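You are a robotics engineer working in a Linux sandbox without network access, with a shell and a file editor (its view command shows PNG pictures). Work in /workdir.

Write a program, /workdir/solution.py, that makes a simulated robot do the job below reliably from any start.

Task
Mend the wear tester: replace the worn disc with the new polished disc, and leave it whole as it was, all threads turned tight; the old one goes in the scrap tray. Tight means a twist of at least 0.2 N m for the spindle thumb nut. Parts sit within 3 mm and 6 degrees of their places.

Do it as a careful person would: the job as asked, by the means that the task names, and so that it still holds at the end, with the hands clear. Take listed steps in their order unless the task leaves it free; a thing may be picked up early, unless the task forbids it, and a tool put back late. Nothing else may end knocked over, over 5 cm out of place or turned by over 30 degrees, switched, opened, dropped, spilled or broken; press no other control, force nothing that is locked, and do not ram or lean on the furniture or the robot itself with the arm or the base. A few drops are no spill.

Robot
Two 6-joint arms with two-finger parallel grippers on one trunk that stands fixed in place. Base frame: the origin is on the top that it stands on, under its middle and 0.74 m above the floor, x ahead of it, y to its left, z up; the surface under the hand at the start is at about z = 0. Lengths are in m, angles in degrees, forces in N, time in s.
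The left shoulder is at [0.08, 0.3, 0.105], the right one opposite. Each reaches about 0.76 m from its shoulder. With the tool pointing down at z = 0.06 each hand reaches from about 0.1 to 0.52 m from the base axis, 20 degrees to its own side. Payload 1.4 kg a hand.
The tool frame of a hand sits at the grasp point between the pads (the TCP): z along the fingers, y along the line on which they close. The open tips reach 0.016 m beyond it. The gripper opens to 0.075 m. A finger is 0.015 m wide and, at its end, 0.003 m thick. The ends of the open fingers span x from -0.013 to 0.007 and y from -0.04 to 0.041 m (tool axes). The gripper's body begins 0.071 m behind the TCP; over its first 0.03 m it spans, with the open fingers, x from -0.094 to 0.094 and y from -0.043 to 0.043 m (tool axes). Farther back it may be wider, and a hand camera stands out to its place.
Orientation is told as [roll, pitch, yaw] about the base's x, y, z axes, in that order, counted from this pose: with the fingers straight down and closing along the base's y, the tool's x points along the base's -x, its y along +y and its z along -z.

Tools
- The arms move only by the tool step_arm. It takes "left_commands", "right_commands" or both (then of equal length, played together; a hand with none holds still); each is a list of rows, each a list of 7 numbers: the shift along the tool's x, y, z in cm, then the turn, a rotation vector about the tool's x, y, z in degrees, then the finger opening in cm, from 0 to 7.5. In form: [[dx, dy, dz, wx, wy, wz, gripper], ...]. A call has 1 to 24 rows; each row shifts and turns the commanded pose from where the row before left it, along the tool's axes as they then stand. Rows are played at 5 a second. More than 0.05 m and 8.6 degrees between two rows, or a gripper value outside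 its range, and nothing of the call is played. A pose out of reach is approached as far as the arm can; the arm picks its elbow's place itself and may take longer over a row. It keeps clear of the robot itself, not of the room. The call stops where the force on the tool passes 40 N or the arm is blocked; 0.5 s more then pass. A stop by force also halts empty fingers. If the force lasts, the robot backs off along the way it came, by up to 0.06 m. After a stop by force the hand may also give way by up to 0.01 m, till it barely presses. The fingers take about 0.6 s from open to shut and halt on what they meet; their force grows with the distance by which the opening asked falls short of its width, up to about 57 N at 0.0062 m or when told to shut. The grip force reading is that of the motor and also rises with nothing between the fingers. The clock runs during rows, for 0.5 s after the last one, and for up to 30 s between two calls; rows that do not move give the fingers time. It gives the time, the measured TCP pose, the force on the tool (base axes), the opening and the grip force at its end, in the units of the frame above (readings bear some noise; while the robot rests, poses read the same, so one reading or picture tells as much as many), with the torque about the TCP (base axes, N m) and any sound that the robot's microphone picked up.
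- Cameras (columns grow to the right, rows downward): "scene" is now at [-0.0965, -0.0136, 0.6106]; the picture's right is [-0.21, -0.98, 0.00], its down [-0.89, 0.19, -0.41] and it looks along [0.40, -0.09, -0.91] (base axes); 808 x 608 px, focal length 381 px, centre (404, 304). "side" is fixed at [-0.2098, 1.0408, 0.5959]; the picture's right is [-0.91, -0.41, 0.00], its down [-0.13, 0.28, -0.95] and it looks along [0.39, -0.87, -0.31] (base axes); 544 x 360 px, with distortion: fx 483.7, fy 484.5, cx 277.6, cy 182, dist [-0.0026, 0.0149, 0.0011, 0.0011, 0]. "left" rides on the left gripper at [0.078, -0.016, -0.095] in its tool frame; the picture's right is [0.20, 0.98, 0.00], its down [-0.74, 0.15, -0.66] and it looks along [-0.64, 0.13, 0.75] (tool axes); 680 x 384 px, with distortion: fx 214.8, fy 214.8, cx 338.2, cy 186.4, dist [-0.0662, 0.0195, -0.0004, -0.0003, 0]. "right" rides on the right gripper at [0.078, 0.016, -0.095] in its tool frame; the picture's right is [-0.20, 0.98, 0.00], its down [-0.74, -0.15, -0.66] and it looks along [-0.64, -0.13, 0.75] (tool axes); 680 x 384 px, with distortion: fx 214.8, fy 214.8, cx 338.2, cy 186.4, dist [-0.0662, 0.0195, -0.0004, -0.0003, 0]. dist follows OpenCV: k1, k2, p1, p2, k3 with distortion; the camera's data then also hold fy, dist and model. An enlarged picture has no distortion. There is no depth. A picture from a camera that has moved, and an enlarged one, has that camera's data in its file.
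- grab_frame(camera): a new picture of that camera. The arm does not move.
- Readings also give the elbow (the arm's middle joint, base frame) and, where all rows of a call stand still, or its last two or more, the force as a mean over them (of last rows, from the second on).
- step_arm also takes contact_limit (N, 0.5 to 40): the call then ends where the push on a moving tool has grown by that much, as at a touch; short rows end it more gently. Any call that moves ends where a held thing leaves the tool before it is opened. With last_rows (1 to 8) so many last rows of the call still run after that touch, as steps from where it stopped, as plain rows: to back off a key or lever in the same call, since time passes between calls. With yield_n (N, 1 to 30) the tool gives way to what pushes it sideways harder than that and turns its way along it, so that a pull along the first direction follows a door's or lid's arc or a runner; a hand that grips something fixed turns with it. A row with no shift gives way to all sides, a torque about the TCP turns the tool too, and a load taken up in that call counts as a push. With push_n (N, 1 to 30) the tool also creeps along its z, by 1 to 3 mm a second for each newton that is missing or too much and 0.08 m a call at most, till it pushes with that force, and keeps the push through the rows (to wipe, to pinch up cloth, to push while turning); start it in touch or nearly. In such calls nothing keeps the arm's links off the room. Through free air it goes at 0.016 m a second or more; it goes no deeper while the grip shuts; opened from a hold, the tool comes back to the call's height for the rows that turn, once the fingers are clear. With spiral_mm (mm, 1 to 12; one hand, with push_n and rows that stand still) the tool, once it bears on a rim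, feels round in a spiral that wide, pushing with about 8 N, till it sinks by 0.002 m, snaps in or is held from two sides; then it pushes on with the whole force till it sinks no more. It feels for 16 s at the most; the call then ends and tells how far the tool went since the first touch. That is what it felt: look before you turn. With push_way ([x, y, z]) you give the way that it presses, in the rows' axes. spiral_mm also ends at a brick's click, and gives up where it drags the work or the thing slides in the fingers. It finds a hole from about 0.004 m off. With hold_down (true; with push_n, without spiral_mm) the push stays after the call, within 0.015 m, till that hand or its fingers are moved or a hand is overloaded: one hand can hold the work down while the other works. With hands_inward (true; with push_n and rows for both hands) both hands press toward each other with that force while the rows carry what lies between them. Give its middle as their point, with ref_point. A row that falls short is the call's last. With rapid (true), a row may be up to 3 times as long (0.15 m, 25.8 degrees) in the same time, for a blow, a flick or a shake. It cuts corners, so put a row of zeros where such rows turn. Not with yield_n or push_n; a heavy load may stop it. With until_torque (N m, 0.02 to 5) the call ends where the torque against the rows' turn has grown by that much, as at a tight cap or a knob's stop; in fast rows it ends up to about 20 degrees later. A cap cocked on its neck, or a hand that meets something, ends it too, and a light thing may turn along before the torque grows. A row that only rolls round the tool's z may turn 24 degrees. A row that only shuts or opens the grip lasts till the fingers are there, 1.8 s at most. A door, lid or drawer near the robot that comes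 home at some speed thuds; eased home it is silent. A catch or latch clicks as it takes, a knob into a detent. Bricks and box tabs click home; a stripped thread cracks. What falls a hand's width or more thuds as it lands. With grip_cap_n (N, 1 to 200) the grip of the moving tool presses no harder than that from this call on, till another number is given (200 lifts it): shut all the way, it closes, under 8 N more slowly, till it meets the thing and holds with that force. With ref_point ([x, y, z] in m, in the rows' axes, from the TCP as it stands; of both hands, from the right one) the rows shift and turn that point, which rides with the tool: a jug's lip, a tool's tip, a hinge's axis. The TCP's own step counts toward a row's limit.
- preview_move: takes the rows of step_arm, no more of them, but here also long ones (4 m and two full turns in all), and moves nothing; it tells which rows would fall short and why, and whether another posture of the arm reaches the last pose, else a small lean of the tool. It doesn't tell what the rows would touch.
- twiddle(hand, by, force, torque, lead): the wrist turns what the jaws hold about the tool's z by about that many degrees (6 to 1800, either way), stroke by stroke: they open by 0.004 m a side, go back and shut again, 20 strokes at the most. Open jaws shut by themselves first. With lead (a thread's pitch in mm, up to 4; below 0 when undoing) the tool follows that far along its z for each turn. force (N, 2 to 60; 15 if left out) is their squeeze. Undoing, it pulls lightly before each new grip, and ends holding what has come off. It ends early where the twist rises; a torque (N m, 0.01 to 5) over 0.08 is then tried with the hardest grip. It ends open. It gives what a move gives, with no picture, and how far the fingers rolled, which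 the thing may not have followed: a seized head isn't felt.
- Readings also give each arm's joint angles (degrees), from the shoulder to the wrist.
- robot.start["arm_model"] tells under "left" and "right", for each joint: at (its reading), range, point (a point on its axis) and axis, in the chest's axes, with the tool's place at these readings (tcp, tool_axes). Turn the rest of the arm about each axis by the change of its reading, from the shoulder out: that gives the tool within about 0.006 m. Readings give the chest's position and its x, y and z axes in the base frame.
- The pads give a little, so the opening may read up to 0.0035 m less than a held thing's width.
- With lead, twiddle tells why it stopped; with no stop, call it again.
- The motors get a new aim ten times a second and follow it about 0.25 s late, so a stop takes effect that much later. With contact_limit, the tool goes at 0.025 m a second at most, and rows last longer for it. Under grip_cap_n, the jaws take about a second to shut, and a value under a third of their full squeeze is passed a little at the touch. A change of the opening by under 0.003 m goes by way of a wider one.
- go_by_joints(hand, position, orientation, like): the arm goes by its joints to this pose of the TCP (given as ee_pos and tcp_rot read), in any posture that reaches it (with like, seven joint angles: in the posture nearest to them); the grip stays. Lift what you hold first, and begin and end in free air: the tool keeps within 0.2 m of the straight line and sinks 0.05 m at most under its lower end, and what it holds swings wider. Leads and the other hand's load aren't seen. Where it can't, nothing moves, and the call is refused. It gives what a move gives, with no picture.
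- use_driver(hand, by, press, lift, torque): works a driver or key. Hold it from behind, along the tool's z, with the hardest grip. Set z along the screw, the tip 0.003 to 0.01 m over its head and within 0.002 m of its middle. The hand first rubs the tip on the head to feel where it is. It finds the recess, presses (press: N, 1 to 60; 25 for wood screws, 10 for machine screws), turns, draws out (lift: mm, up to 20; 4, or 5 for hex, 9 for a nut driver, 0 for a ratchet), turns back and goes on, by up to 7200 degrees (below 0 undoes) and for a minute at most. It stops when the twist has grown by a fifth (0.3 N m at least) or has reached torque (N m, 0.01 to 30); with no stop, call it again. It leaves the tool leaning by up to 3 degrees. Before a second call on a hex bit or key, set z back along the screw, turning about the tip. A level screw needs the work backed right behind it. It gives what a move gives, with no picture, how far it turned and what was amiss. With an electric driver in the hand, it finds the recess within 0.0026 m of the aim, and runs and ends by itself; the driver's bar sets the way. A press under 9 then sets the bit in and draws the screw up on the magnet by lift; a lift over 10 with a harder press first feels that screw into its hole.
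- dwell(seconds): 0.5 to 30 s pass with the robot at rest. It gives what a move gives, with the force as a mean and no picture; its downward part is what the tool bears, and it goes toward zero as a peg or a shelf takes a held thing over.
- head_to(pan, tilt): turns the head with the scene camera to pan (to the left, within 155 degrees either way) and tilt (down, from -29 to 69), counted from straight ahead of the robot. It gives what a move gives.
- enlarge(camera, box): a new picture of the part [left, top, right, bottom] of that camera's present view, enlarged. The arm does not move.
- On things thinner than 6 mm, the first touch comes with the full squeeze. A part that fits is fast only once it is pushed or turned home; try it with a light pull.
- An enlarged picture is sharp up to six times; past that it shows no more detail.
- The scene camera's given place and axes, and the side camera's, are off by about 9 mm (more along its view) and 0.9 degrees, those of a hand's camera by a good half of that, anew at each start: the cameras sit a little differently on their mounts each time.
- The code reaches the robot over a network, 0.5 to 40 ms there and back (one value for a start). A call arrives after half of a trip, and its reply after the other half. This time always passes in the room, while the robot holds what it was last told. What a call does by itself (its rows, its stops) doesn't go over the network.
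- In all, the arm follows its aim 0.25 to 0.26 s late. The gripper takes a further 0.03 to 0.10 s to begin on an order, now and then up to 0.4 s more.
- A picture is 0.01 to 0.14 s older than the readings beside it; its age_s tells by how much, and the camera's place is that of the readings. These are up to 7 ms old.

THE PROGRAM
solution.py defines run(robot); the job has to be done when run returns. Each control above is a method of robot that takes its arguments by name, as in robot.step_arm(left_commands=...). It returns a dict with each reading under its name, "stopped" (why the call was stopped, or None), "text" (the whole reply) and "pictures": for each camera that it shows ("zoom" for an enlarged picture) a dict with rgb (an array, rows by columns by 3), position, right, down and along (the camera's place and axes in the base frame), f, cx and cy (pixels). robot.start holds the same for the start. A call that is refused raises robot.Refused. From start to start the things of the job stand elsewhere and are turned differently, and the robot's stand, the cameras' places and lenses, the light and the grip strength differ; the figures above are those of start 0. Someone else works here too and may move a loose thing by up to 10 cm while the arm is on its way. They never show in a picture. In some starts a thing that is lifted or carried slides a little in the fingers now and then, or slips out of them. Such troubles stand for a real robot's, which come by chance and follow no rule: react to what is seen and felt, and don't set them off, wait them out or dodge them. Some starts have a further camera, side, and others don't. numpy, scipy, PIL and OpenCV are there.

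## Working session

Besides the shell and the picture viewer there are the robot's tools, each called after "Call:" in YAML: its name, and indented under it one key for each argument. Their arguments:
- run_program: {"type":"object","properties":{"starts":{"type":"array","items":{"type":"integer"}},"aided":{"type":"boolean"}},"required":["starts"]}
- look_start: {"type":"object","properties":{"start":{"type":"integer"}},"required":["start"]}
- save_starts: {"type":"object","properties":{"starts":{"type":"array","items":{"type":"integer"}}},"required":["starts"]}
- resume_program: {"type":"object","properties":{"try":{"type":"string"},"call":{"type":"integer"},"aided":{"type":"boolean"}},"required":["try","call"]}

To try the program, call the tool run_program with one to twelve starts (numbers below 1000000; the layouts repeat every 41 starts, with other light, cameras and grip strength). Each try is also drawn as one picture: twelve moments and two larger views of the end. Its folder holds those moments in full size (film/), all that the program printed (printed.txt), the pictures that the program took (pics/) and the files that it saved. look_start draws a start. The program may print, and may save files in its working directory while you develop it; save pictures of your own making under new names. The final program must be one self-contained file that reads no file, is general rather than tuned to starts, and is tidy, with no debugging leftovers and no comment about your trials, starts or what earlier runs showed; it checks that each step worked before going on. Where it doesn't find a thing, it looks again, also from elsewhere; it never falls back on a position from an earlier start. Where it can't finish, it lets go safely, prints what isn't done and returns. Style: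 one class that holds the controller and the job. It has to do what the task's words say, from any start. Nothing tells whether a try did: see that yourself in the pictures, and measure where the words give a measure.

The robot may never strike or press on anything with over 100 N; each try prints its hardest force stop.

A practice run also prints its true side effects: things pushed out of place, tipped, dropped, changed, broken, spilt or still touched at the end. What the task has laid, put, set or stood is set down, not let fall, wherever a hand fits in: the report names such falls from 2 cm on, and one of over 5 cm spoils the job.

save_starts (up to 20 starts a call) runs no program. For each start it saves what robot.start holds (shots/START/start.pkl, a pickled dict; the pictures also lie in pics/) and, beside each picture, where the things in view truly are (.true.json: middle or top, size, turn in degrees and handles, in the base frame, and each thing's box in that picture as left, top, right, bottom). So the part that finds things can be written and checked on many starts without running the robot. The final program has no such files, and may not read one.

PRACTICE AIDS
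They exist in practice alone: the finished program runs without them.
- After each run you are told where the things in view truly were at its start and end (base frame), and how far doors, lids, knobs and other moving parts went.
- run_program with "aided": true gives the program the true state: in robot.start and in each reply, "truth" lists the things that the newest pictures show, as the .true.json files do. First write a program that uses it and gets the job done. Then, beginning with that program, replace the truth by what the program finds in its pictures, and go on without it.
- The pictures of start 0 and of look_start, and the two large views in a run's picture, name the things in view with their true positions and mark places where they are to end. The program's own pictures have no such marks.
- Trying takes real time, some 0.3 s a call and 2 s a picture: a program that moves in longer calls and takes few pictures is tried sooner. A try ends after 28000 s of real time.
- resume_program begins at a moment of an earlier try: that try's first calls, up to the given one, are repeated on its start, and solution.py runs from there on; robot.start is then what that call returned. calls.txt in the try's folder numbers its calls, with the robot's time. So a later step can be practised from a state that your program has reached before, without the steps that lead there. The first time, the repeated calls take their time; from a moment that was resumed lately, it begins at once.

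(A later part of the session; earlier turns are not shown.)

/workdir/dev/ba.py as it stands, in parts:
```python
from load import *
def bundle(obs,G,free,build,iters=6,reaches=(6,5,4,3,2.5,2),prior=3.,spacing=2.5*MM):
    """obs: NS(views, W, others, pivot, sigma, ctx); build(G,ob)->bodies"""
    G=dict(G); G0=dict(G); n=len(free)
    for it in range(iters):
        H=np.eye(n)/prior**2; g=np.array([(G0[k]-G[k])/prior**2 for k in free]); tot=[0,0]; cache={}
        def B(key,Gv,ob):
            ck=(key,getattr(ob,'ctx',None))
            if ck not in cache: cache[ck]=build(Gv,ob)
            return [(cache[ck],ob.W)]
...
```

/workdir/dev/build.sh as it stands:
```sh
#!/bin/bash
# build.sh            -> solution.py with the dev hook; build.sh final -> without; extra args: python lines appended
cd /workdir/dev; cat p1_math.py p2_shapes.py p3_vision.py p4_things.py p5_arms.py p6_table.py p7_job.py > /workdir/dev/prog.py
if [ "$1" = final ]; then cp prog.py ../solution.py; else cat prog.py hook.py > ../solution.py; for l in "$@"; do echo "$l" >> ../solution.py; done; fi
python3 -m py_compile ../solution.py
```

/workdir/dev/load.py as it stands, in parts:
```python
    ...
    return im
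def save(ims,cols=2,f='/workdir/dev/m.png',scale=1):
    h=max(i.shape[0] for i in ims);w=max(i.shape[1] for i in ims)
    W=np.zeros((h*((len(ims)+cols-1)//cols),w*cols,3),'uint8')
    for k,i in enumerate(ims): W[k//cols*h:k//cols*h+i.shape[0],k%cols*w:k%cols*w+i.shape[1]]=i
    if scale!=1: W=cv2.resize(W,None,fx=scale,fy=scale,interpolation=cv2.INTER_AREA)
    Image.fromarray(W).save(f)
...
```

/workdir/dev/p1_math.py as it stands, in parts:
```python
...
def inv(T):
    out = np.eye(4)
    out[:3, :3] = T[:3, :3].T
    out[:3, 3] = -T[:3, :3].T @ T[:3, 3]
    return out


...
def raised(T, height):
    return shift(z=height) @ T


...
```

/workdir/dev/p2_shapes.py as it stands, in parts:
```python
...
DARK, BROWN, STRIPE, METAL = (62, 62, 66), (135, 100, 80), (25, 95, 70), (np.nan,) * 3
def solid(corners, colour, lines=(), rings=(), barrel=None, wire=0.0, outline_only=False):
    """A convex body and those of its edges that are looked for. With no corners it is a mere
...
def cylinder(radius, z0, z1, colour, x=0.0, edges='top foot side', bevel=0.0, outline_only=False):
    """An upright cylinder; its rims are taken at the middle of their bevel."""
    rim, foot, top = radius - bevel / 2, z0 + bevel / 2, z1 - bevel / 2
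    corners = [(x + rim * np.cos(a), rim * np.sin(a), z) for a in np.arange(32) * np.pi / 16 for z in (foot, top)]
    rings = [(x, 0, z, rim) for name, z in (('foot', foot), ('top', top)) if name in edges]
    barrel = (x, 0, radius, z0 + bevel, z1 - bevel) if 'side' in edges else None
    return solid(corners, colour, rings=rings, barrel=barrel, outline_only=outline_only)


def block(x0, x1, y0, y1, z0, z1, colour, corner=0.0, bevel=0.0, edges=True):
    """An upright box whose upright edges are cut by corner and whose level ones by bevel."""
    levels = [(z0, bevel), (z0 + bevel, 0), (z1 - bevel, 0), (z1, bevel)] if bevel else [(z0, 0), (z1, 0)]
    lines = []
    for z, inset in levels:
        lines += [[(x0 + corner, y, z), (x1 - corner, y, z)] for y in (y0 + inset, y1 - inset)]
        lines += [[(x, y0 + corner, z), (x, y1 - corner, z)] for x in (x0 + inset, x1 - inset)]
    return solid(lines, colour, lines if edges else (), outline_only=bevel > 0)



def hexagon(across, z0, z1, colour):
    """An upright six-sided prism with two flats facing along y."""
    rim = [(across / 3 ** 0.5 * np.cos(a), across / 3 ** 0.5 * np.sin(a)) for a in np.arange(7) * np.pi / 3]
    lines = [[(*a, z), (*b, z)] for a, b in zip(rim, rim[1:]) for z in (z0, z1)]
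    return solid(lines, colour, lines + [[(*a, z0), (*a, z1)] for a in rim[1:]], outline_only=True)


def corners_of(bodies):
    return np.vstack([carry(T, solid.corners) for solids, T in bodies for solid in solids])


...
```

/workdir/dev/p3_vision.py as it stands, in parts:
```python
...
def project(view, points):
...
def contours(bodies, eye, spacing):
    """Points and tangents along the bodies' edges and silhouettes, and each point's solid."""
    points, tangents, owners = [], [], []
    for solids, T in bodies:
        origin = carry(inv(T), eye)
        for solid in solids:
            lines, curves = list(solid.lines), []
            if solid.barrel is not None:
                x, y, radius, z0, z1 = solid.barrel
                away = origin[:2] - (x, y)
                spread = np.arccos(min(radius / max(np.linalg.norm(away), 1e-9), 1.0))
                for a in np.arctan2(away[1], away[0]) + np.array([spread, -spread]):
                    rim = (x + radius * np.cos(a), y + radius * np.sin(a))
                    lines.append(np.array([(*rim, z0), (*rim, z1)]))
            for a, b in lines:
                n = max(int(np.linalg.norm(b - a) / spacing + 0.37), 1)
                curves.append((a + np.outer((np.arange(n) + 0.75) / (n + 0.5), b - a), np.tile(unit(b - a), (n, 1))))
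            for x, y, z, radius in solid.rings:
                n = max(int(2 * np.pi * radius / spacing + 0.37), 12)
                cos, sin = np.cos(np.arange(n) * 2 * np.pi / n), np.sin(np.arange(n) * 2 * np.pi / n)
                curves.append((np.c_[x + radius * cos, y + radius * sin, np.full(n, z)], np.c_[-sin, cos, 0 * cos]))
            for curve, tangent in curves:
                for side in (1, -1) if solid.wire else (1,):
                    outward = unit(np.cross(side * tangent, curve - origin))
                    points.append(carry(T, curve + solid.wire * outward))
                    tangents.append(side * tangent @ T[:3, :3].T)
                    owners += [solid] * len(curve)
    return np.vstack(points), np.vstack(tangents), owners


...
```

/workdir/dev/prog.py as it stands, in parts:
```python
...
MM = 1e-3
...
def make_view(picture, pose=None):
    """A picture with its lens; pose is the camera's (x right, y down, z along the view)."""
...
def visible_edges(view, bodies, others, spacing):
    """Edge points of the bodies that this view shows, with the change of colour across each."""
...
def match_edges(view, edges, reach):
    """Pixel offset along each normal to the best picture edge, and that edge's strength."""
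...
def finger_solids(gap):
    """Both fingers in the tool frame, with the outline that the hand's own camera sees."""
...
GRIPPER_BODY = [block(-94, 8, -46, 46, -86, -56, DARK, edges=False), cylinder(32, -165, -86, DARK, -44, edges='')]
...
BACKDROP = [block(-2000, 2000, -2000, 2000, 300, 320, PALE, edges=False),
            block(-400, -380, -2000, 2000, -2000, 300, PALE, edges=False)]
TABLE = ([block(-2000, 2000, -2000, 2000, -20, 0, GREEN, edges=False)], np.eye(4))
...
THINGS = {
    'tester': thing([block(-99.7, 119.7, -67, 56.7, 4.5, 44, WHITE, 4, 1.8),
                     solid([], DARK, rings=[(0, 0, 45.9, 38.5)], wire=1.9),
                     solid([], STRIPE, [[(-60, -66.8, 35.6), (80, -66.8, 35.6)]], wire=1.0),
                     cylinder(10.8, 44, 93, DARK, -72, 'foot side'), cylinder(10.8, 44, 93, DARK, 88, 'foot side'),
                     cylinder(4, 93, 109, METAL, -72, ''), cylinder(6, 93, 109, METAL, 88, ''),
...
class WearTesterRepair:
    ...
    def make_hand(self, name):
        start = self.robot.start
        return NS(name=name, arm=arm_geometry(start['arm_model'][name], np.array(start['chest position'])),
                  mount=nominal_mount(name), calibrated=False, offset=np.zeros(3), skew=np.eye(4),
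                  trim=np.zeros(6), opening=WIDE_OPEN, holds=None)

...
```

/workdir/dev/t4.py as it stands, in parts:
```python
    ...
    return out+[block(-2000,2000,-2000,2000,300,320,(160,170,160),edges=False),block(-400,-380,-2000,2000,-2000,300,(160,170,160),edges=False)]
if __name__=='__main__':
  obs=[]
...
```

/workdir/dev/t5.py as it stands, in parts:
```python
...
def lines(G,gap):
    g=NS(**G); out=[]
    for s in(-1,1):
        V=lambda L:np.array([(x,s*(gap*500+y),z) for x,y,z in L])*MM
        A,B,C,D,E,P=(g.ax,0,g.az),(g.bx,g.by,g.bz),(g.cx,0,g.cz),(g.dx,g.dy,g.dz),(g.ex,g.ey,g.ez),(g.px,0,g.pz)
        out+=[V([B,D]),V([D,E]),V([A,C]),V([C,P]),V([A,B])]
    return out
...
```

Call:
run_program:
  starts: [9]
  aided: true

```text
start 9: the program ran to its end; ended at 84 s after 65 calls; force stops 0; side effects: wear pin is still touched; picture: runs/008_start9/film.png
truly, at the start (base frame, m): wear tester base middle [0.264, -0.103, 0.055], turned -43.0 degrees; polished disc middle [0.338, -0.317, 0.02], turned -95.0 degrees; clamp washer middle [0.26, -0.093, 0.07], turned -43.0 degrees; pin bridge middle [0.266, -0.098, 0.105], turned -43.0 degrees; wear pin middle [0.277, -0.109, 0.117], turned -43.0 degrees; pin weight middle [0.277, -0.109, 0.148], turned -43.0 degrees; spindle thumb nut middle [0.26, -0.093, 0.081], turned -43.0 degrees; worn disc middle [0.26, -0.093, 0.062], turned -43.0 degrees; scrap tray floor top [0.336, 0.168, 0.004], turned -88.0 degrees; disc stand middle [0.338, -0.317, 0.012], turned -95.0 degrees; scrap tray middle [0.336, 0.168, 0.014], turned -88.0 degrees; leaflet middle [0.525, -0.438, 0.133], turned -85.0 degrees
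truly, at the end (base frame, m): wear tester base middle [0.264, -0.103, 0.055], turned -43.0 degrees; polished disc middle [0.338, -0.317, 0.02], turned -95.0 degrees; clamp washer middle [0.26, -0.093, 0.07], turned -43.0 degrees; pin bridge middle [0.265, -0.099, 0.105], turned -43.0 degrees; wear pin middle [0.12, 0.069, 0.079], turned 109.0 degrees; pin weight middle [0.115, 0.069, 0.012], turned -10.0 degrees; spindle thumb nut middle [0.26, -0.093, 0.081], turned -43.0 degrees; worn disc middle [0.26, -0.093, 0.062], turned -43.0 degrees; scrap tray floor top [0.336, 0.168, 0.004], turned -88.0 degrees; scrap tray middle [0.336, 0.168, 0.014], turned -88.0 degrees; disc stand middle [0.338, -0.317, 0.012], turned -95.0 degrees
fer(name, target)
           ~~~~~~~~~~~~~~~~^^^^^^^^^^^^^^
  File "solution.py", line 1129, in transfer
    self.put_on(hand, target)
    ~~~~~~~~~~~^^^^^^^^^^^^^^
  File "solution.py", line 1113, in put_on
    raise RuntimeError(f'the {name} did not go home')
RuntimeError: the pin did not go home

calls 65 t 84.3 cpu 11
```

```bash
cd /workdir; cut -c1-250 runs/008_start9/log.txt | head -75; cat > dev/sf.py <<'E'
# show fits: sf.py run fitno... [-c cols] [-s scale]
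import sys,pickle,json,glob
sys.path.insert(0,'/workdir/dev')
from prog import *
from PIL import Image
def loadpic(f):
    d=json.load(open(f[:-4]+'.json')); d['rgb']=np.array(Image.open(f).convert('RGB')); return d
def rundir(r): return glob.glob(f'/workdir/runs/{r}*')[0]
def fits(r): return pickle.load(open(rundir(r)+'/fits.pkl','rb'))
def bod(L,who=''): return [((TABLE[0] if n=='TABLE' else THINGS[n].solids) if isinstance(n,str) else finger_solids(n)+GRIPPER_BODY+(BACKDROP if who=='calibrate' else []),T) for n,T in L]
def viewof(r,f): return make_view(loadpic('%s/pics/%03d_%s.png'%(rundir(r),f['pic'][0],f['pic'][1])),f['pose'])
def overlay(view,bodies,others=[],k=1,spacing=1.5*MM):
    im=cv2.resize(view.rgb.astype('uint8'),None,fx=k,fy=k,interpolation=cv2.INTER_CUBIC)
    e=visible_edges(view,bodies,others,spacing)
    if len(e.pixels):
      o,s=match_edges(view,e,4)
      for p,oo,ss in zip(e.pixels,o,s):
        u=((p+.5)*k-.5).round().astype(int)
        cv2.circle(im,tuple(map(int,u)),1,(0,255,0) if ss>0 and abs(oo)<1.5 else (255,0,255),-1)
    return im
def save(ims,cols=2,f='/workdir/dev/m.png',scale=1):
    ims=[cv2.resize(i,None,fx=384/608,fy=384/608,interpolation=cv2.INTER_AREA) if i.shape[0]==608 else i for i in ims]
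    h=max(i.shape[0] for i in ims);w=max(i.shape[1] for i in ims)
    W=np.zeros((h*((len(ims)+cols-1)//cols),w*cols,3),'uint8')
    for k,i in enumerate(ims): W[k//cols*h:k//cols*h+i.shape[0],k%cols*w:k%cols*w+i.shape[1]]=i
    if scale!=1: W=cv2.resize(W,None,fx=scale,fy=scale,interpolation=cv2.INTER_AREA)
    Image.fromarray(W).save(f)
def show(r,k,dots=True):
    f=fits(r)[k]; v=viewof(r,f)
    im=overlay(v,[(s,f['motion']@T) for s,T in bod(f['bodies'],f['who'])],bod(f['others']),spacing=max(f['spacing'],2*MM)) if dots else v.rgb.astype('uint8')
    cv2.putText(im,f'{r} fit{k} {f["who"]}',(4,16),0,.55,(255,255,0),2); return im
if __name__=='__main__':
    a=sys.argv[1:]; cols,scale=3,.72
    if '-c' in a: i=a.index('-c'); cols=int(a[i+1]); del a[i:i+2]
    if '-s' in a: i=a.index('-s'); scale=float(a[i+1]); del a[i:i+2]
    save([show(a[0],abs(int(k)),not k.startswith('-')) for k in a[1:]],cols,scale=scale)
E
```

```text
  #2 fit0 spot ['tester', 'TABLE'] d[0.3 -4.0 -13.1|2.5 0.7 1.8] share 0.43 n 348 merit 0.26
  #2 fit1 spot ['tester', 'TABLE'] d[0.0 -2.7 -12.1|-0.2 0.2 1.8] share 0.80 n 694 merit 0.58
  #2 fit2 spot ['tester', 'TABLE'] d[-0.7 2.8 19.6|-0.1 0.8 -2.7] share 0.44 n 359 merit 0.28
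  #2 fit3 spot ['tester', 'TABLE'] d[-0.2 -1.0 17.7|-0.2 -0.7 -2.7] share 0.42 n 342 merit 0.27
  #3 fit4 spot ['tester', 'TABLE'] d[0.2 0.3 -0.5|0.1 -0.1 -0.1] share 0.81 n 596 merit 0.53
  #4 fit5 spot ['tray', 'TABLE'] d[2.3 -4.8 -7.5|0.0 -0.1 2.0] share 0.82 n 271 merit 0.57
  #5 fit6 spot ['tray', 'TABLE'] d[-3.8 -0.4 7.0|-0.1 0.0 -0.3] share 0.98 n 186 merit 0.57
  #6 fit7 calibrate [] d[-7.3 -0.6 9.9|-0.2 -0.2 -0.0] share 0.90 n 149 merit 0.68
  #7 travel right [ 46 200 210 -20   0   0] cpu 0.1
  #8 fit8 look_at ['tester', 'TABLE'] d[14.2 -20.3 -7.0|-2.1 -0.6 -1.0] share 0.92 n 946 merit 0.61
  #10 fit9 spot ['stand', 'TABLE'] d[2.9 -9.9 -47.0|-0.0 0.0 7.5] share 0.72 n 348 merit 0.47
  #11 fit10 spot ['stand', 'TABLE'] d[0.0 0.0 0.0|0.0 0.0 0.0] share 0.00 n 0 merit 0.00
  #12 travel right [ 60 200 210 -20   0   0] cpu 0.0
  #14 fit11 spot ['stand', 'TABLE'] d[2.8 -9.8 -46.7|-0.0 0.0 7.5] share 0.72 n 347 merit 0.47
  #15 fit12 spot ['stand', 'TABLE'] d[0.0 0.0 0.0|0.0 0.0 0.0] share 0.00 n 0 merit 0.00
  #16 fit13 spot ['stand', 'TABLE'] d[-1.7 -26.1 -2.6|-0.0 -0.2 2.0] share 0.42 n 161 merit 0.18
  #16 fit14 spot ['stand', 'TABLE'] d[-10.2 31.5 -12.9|0.2 -0.2 -3.9] share 0.43 n 183 merit 0.23
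  #16 fit15 spot ['stand', 'TABLE'] d[-3.1 -3.3 3.8|-0.3 -0.6 -4.6] share 0.91 n 201 merit 0.57
  #16 fit16 spot ['stand', 'TABLE'] d[3.7 12.5 -17.7|0.1 0.2 -16.0] share 0.26 n 113 merit 0.19
  #17 fit17 spot ['stand', 'TABLE'] d[1.9 -0.4 -1.8|0.2 -0.3 -0.1] share 0.79 n 207 merit 0.44
== weight -> table #17 t=10.5
  plan merit 8.6 right [ 42 296 156 -20   2   5]
  #18 travel right [ 42 296 208 -20   2   5] cpu 0.0
  #19 fit18 look_at ['tester', 'TABLE'] d[-0.9 -0.5 0.4|-0.0 0.0 -0.1] share 0.85 n 574 merit 0.50
  #21 descend z 181.4 calls 2 miss[-1.1 -0.0 -1.2|0.1 -0.0 -0.0] trim[-0.6 2.0 0.5|0.2 0.0 0.0] F[1.1, 0.9, 1.8]
  #22 fit19 look_at ['tester', 'TABLE'] d[-1.5 -0.1 0.2|0.0 0.0 0.3] share 0.82 n 615 merit 0.45
  #27 descend z 156.4 calls 5 miss[-1.1 0.4 -0.9|0.3 -0.0 0.1] trim[-0.3 0.1 -0.7|-0.2 -0.0 0.1] F[1.0, 1.2, 1.5]
  #28 fingers 0 gap 47.8 force 59.1 F[0.7, 0.7, 1.0]
  #31 fit20 look_at_load ['weight'] d[-0.1 0.1 -0.1|0.1 -0.3 -0.0] share 0.92 n 185 merit 0.49
  #33 travel right [ 80 381  61 -19   0   0] cpu 0.1
  #35 descend z 33.1 calls 2 miss[-0.0 1.3 2.1|0.5 -0.2 0.0] trim[0.8 6.7 4.3|1.6 -0.3 0.1] F[1.0, 3.1, -2.1]
  #36 step_arm {'contact_limit': 6} STOP stopped in row 5 (right hand): the force on the tool changed by as much as was asked; the commanded pose now lies on the row's line, as far along as the tool got {} F[0.1, -0.4, -1.1] M[0.08, 0.01, 0.02] gap 0
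  #36 touch high 5.1 off[-0.1 -0.8 5.1|-0.3 0.1 0.0]
  #38 fingers 68 gap 67.3 force 0.1 F[0.3, 0.3, -0.1]
== pin -> weight #39 t=43.2
  plan merit 5.4 right [ 42 296 137 -23 -11 -24]
  #41 travel right [ 42 296 208 -23 -11 -24] cpu 0.1
  #42 fit21 look_at ['tester', 'TABLE'] d[4.2 1.1 -6.6|0.0 -0.1 -0.3] share 0.74 n 393 merit 0.44
  #44 descend z 159.5 calls 2 miss[-1.4 0.3 -0.9|-0.0 0.0 -0.0] trim[1.4 0.1 0.3|0.2 -0.3 -0.0] F[0.1, 0.9, 0.4]
  #45 fit22 look_at ['tester', 'TABLE'] d[-1.6 0.1 0.3|0.1 -0.2 -0.2] share 0.77 n 506 merit 0.46
  #50 descend z 137.5 calls 5 miss[0.3 -0.0 1.0|0.1 0.1 0.3] trim[0.3 0.6 -1.2|0.1 -0.1 -0.1] F[1.0, 1.2, 0.4]
  #51 fingers 0 gap 19.7 force 58.6 F[0.2, 0.7, 0.1]
  #54 fit23 look_at_load ['pin'] d[-2.4 -0.9 1.7|0.2 -1.2 0.0] share 0.75 n 133 merit 0.42
  #56 travel right [ 79 383 123   1  24  91] cpu 0.7
  #57 fit24 look_at ['weight', 'TABLE'] d[-1.4 -1.7 8.1|-0.0 1.1 -0.0] share 0.88 n 182 merit 0.50
  #58 fit25 look_at_load ['pin'] d[0.8 0.5 -1.0|-0.8 -1.6 0.2] share 0.73 n 128 merit 0.41
  #60 descend z 106.5 calls 2 miss[0.3 -0.1 2.8|0.1 -0.1 -0.1] trim[-0.5 0.4 0.9|0.4 -0.4 -0.0] F[1.1, 2.9, 0.0]
  #61 fit26 look_at ['weight', 'TABLE'] d[-0.2 0.3 0.1|0.1 0.0 -0.0] share 0.84 n 173 merit 0.47
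  #64 descend z 96.5 calls 3 miss[0.0 0.3 -0.2|0.0 0.0 0.0] trim[1.1 1.6 2.7|0.6 -0.2 -0.0] F[-1.5, -1.4, -1.0]
  #65 step_arm {'contact_limit': 6} STOP stopped in row 3 (right hand): the force on the tool changed by as much as was asked; the commanded pose now lies on the row's line, as far along as the tool got {} F[1.0, 0.3, -0.4] M[0.02, 0.01, 0.0] gap 0.0
  #65 touch high 25.3 off[0.7 1.1 25.3|0.3 -0.2 -0.1]
Traceback (most recent call last):
  File "solution.py", line 1216, in run
    try: job.run()
         ~~~~~~~^^
  File "solution.py", line 1144, in run
    self.transfer(name, target)
    ~~~~~~~~~~~~~^^^^^^^^^^^^^^
  File "solution.py", line 1208, in transfer
    return super().transfer(name, target)
           ~~~~~~~~~~~~~~~~^^^^^^^^^^^^^^
  File "solution.py", line 1129, in transfer
    self.put_on(hand, target)
    ~~~~~~~~~~~^^^^^^^^^^^^^^
  File "solution.py", line 1113, in put_on
    raise RuntimeError(f'the {name} did not go home')
RuntimeError: the pin did not go home
```

```bash
cd /workdir; python3 dev/sf.py 008 19 20 22 23 -23 24 25 26 9
```

```text
Traceback (most recent call last):
  File "/workdir/dev/sf.py", line 36, in <module>
    save([show(a[0],abs(int(k)),not k.startswith('-')) for k in a[1:]],cols,scale=scale)
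          ~~~~^^^^^^^^^^^^^^^^^^^^^^^^^^^^^^^^^^^^^^^^
  File "/workdir/dev/sf.py", line 29, in show
    f=fits(r)[k]; v=viewof(r,f)
                    ~~~~~~^^^^^
  File "/workdir/dev/sf.py", line 11, in viewof
    def viewof(r,f): return make_view(loadpic('%s/pics/%03d_%s.png'%(rundir(r),f['pic'][0],f['pic'][1])),f['pose'])
                                      ~~~~~~~^^^^^^^^^^^^^^^^^^^^^^^^^^^^^^^^^^^^^^^^^^^^^^^^^^^^^^^^^^^
  File "/workdir/dev/sf.py", line 7, in loadpic
    d=json.load(open(f[:-4]+'.json')); d['rgb']=np.array(Image.open(f).convert('RGB')); return d
                ~~~~^^^^^^^^^^^^^^^^
FileNotFoundError: [Errno 2] No such file or directory: '/workdir/runs/008_start9/pics/022_zoom.json'
```

View /workdir/dev/m.png

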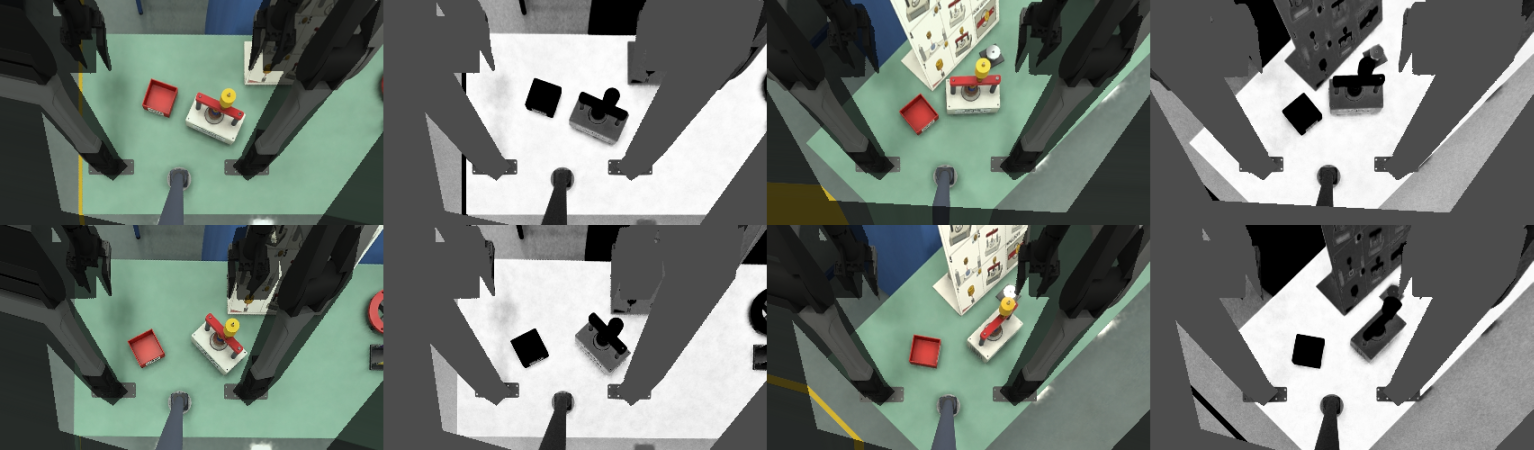

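```bash
cd /workdir; ls runs/008_start9/pics | grep png | tr '\n' ' '; sed -n 1,12p runs/008_start9/calls.txt | tr '\n' ';'
```

```text
000_left.png 000_right.png 000_scene.png 000_side.png 001_scene.png 002_scene.png 003_zoom.png 004_scene.png 005_zoom.png 006_zoom.png 008_zoom.png 009_scene.png 010_scene.png 011_zoom.png 013_scene.png 014_scene.png 015_zoom.png 016_right.png 017_zoom.png 019_zoom.png 023_zoom.png 034_zoom.png 035_scene.png 048_zoom.png 052_zoom.png 063_zoom.png 068_zoom.png 069_zoom.png 072_zoom.png 1 0.1 s grab_frame;2 0.1 s grab_frame;3 3.1 s enlarge;4 3.6 s grab_frame;5 4.0 s enlarge;6 4.3 s enlarge;7 8.1 s step_arm;8 8.1 s enlarge;9 8.6 s grab_frame;10 8.6 s grab_frame;11 9.1 s enlarge;12 10.5 s step_arm;
```

```bash
cd /workdir; python3 - <<'E'
s=open('dev/sf.py').read()
s=s.replace("""def viewof(r,f): return make_view(loadpic('%s/pics/%03d_%s.png'%(rundir(r),f['pic'][0],f['pic'][1])),f['pose'])""",
"""def picfile(r,call):
    calls=[int(l.split()[0]) for l in open(rundir(r)+'/calls.txt') if 'grab_frame' in l or 'enlarge' in l]
    files=sorted((f for f in glob.glob(rundir(r)+'/pics/*.png') if int(os.path.basename(f).split('_')[0])>0),key=lambda f:int(os.path.basename(f).split('_')[0]))
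    return files[calls.index(call)]
def viewof(r,f): return make_view(loadpic(picfile(r,f['pic'][0])),f['pose'])""").replace("import sys,","import os,sys,")
s=s.replace("if __name__=='__main__':\n","if __name__=='__main__':\n    if os.path.exists('/workdir/dev/m.png'): os.remove('/workdir/dev/m.png')\n")
open('dev/sf.py','w').write(s)
E
python3 dev/sf.py 008 19 20 22 23 -23 24 25 26 9
```

```text
(no output)
```

View /workdir/dev/m.png

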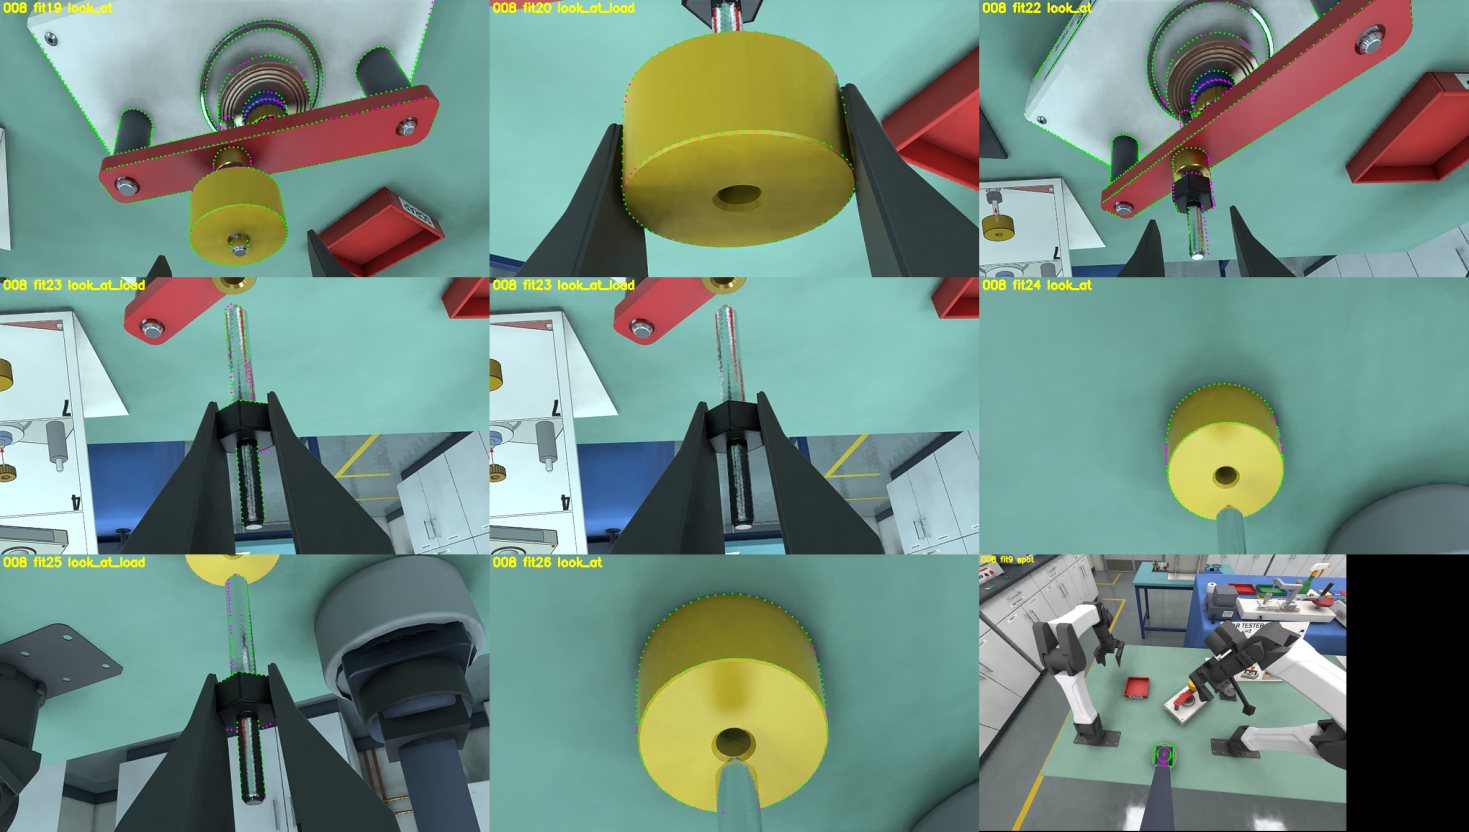

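```bash
cd /workdir; rm -f dev/m.png; python3 - <<'E'
from PIL import Image
R='runs/008_start9/pics/'
W=Image.new('RGB',(1500,760))
x=0
for f,b,k in(('063',(290,20,400,380),2.1),('069',(290,10,410,370),2.1),('072',(290,215,400,384),3.2),('052',(250,215,350,370),4.4),('034',(250,0,420,70),1.5)):
    i=Image.open(R+f+'_zoom.png').crop(b); i=i.resize((int(i.width*k),int(i.height*k)),Image.LANCZOS); W.paste(i,(x,0)); x+=i.width+2
W.save('dev/m.png')
E
```

```text
(no output)
```

View /workdir/dev/m.png

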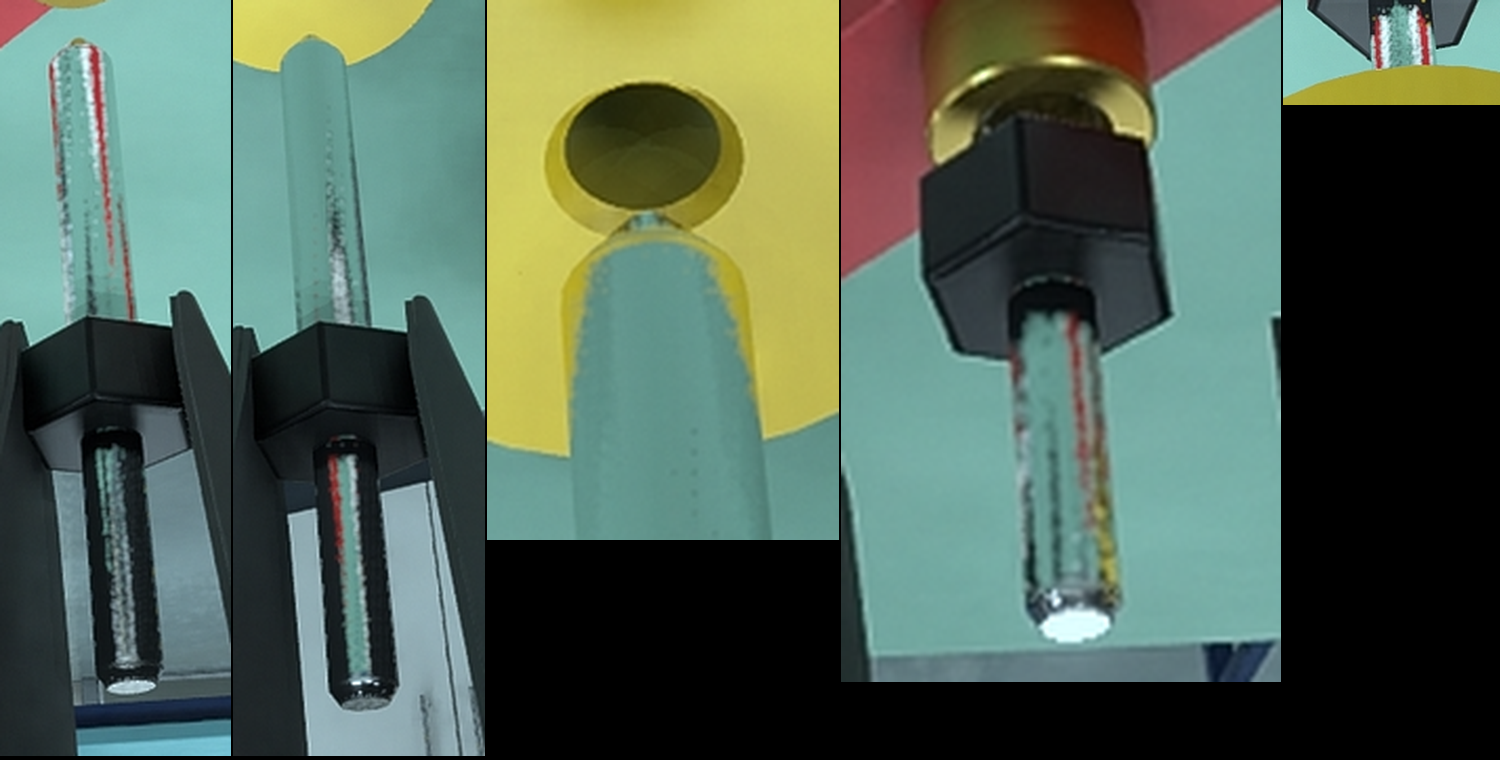

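```bash
cd /workdir/dev; python3 - <<'E'
s=open('p2_shapes.py').read()
s=s.replace("barrel = (x, 0, radius, z0 + bevel, z1 - bevel) if","barrel = (x, radius, radius, z0 + bevel, z1 - bevel) if")
s=s.replace('''def block(''','''def cone(r0, z0, r1, z1, colour):
    """An upright cone from radius r0 at z0 to a blunt tip of radius r1 at z1."""
    corners = [(r * np.cos(a), r * np.sin(a), z) for a in np.arange(16) * np.pi / 8 for r, z in ((r0, z0), (r1, z1))]
    return solid(corners, colour, rings=[(0, 0, z1, r1)], barrel=(0, r0, r1, z0, z1))


def block(''')
open('p2_shapes.py','w').write(s)
s=open('p3_vision.py').read()
a=s.index("                x, y, radius, z0, z1 = solid.barrel"); b=s.index("            for a, b in lines:")
s=s[:a]+'''                x, r0, r1, z0, z1 = solid.barrel
                away = origin[:2] - (x, 0)
                radius = r0 + (r1 - r0) * (origin[2] - z0) / (z1 - z0)
                spread = np.arccos(np.clip(radius / max(np.linalg.norm(away), 1e-9), -1, 1))
                for a in np.arctan2(away[1], away[0]) + np.array([spread, -spread]):
                    lines.append(np.array([(x + r * np.cos(a), r * np.sin(a), z) for r, z in ((r0, z0), (r1, z1))]))
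'''+s[b:]
open('p3_vision.py','w').write(s)
E
./build.sh; cat > refit.py <<'E'
# bundle-adjust the geometry of one thing on logged fits
from sf import *
src=open('/workdir/dev/ba.py').read(); exec(src[src.index('def bundle'):src.index('TABLE=')])
def gather(name,items,sigma=[.004]*3+[.03]*3,search=.004,table=False):
    obs=[]
    for r,ks in items:
        F=fits(r)
        for k in ks:
            f=F[k]; B=[(n,f['motion']@T) for n,T in f['bodies']]; O=list(f['others'])
            W=[T for n,T in B+O if n==name][0]
            obs.append(NS(views=[viewof(r,f)],W=W,others=bod([(n,T) for n,T in B+O if n!=name]),pivot=raised(W,THINGS[name].height/2),sigma=sigma,search=search,tag=(r,k)))
    return obs
def shown(obs,G,build,k=1,zoom=True,cols=4,scale=1,w=380):
    ims=[]
    for o in obs:
        v=o.views[0]; b=[(build(G,o),o.W)]; p=project(v,corners_of(b)); lo=np.maximum(p.min(0)-15,0).astype(int); hi=np.minimum(p.max(0)+15,v.size).astype(int)
        k=min(w/(hi-lo)[0],380/(hi-lo)[1],4); im=overlay(v,b,o.others,k=k,spacing=1*MM)
        ims.append(im[int(lo[1]*k):int(hi[1]*k),int(lo[0]*k):int(hi[0]*k)])
    save(ims,cols,scale=scale)
E
cat > t9.py <<'E'
from refit import *
os.system('rm -f m.png')
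def build(G,o):
    g=NS(**G); return [cone(g.r,g.s,g.t,0,METAL),cylinder(g.r,g.s,57,METAL,edges=''),hexagon(21,g.h0,g.h1,DARK),cylinder(g.u,70,g.c,METAL,edges='side'),cone(g.u,g.c,g.v,102,METAL)]
obs=gather('pin',[('008',[21,22,23,25])])
G=dict(r=4,s=5,t=.8,h0=57.5,h1=69.7,u=3.5,c=100.5,v=2.6)
G=bundle(obs,G,['s','h0','h1','u','c','v'],build,6,spacing=.8*MM,prior=1.); print([round(float(o.share),2) for o in obs])
F=fits('008')
for o in obs[2:]: 
    T=[T for n,T in F[o.tag[1]]['others'] if not isinstance(n,str)][0]; X=inv(T)@o.W; print(np.round(X[:3,3]*1e3,1),np.round(X[:3,2],3),np.round(o.W[:3,2],3))
shown(obs,G,build,w=300,scale=1.3)
E
python3 t9.py | grep -v inl
```

```text
{'s': 4.54, 'h0': 58.77, 'h1': 69.77, 'u': 3.9, 'c': 100.06, 'v': 2.75}
sd {'s': 0.31, 'h0': 0.19, 'h1': 0.1, 'u': 0.03, 'c': 0.27, 'v': 0.07}
[0.96, 0.91, 1.0, 0.97]
[23.6  0.8 65.7] [-0.393 -0.011 -0.92 ] [-0.027 -0.016  1.   ]
[23.6  0.7 65.7] [-0.393 -0.01  -0.92 ] [-0.005  0.009  1.   ]
```

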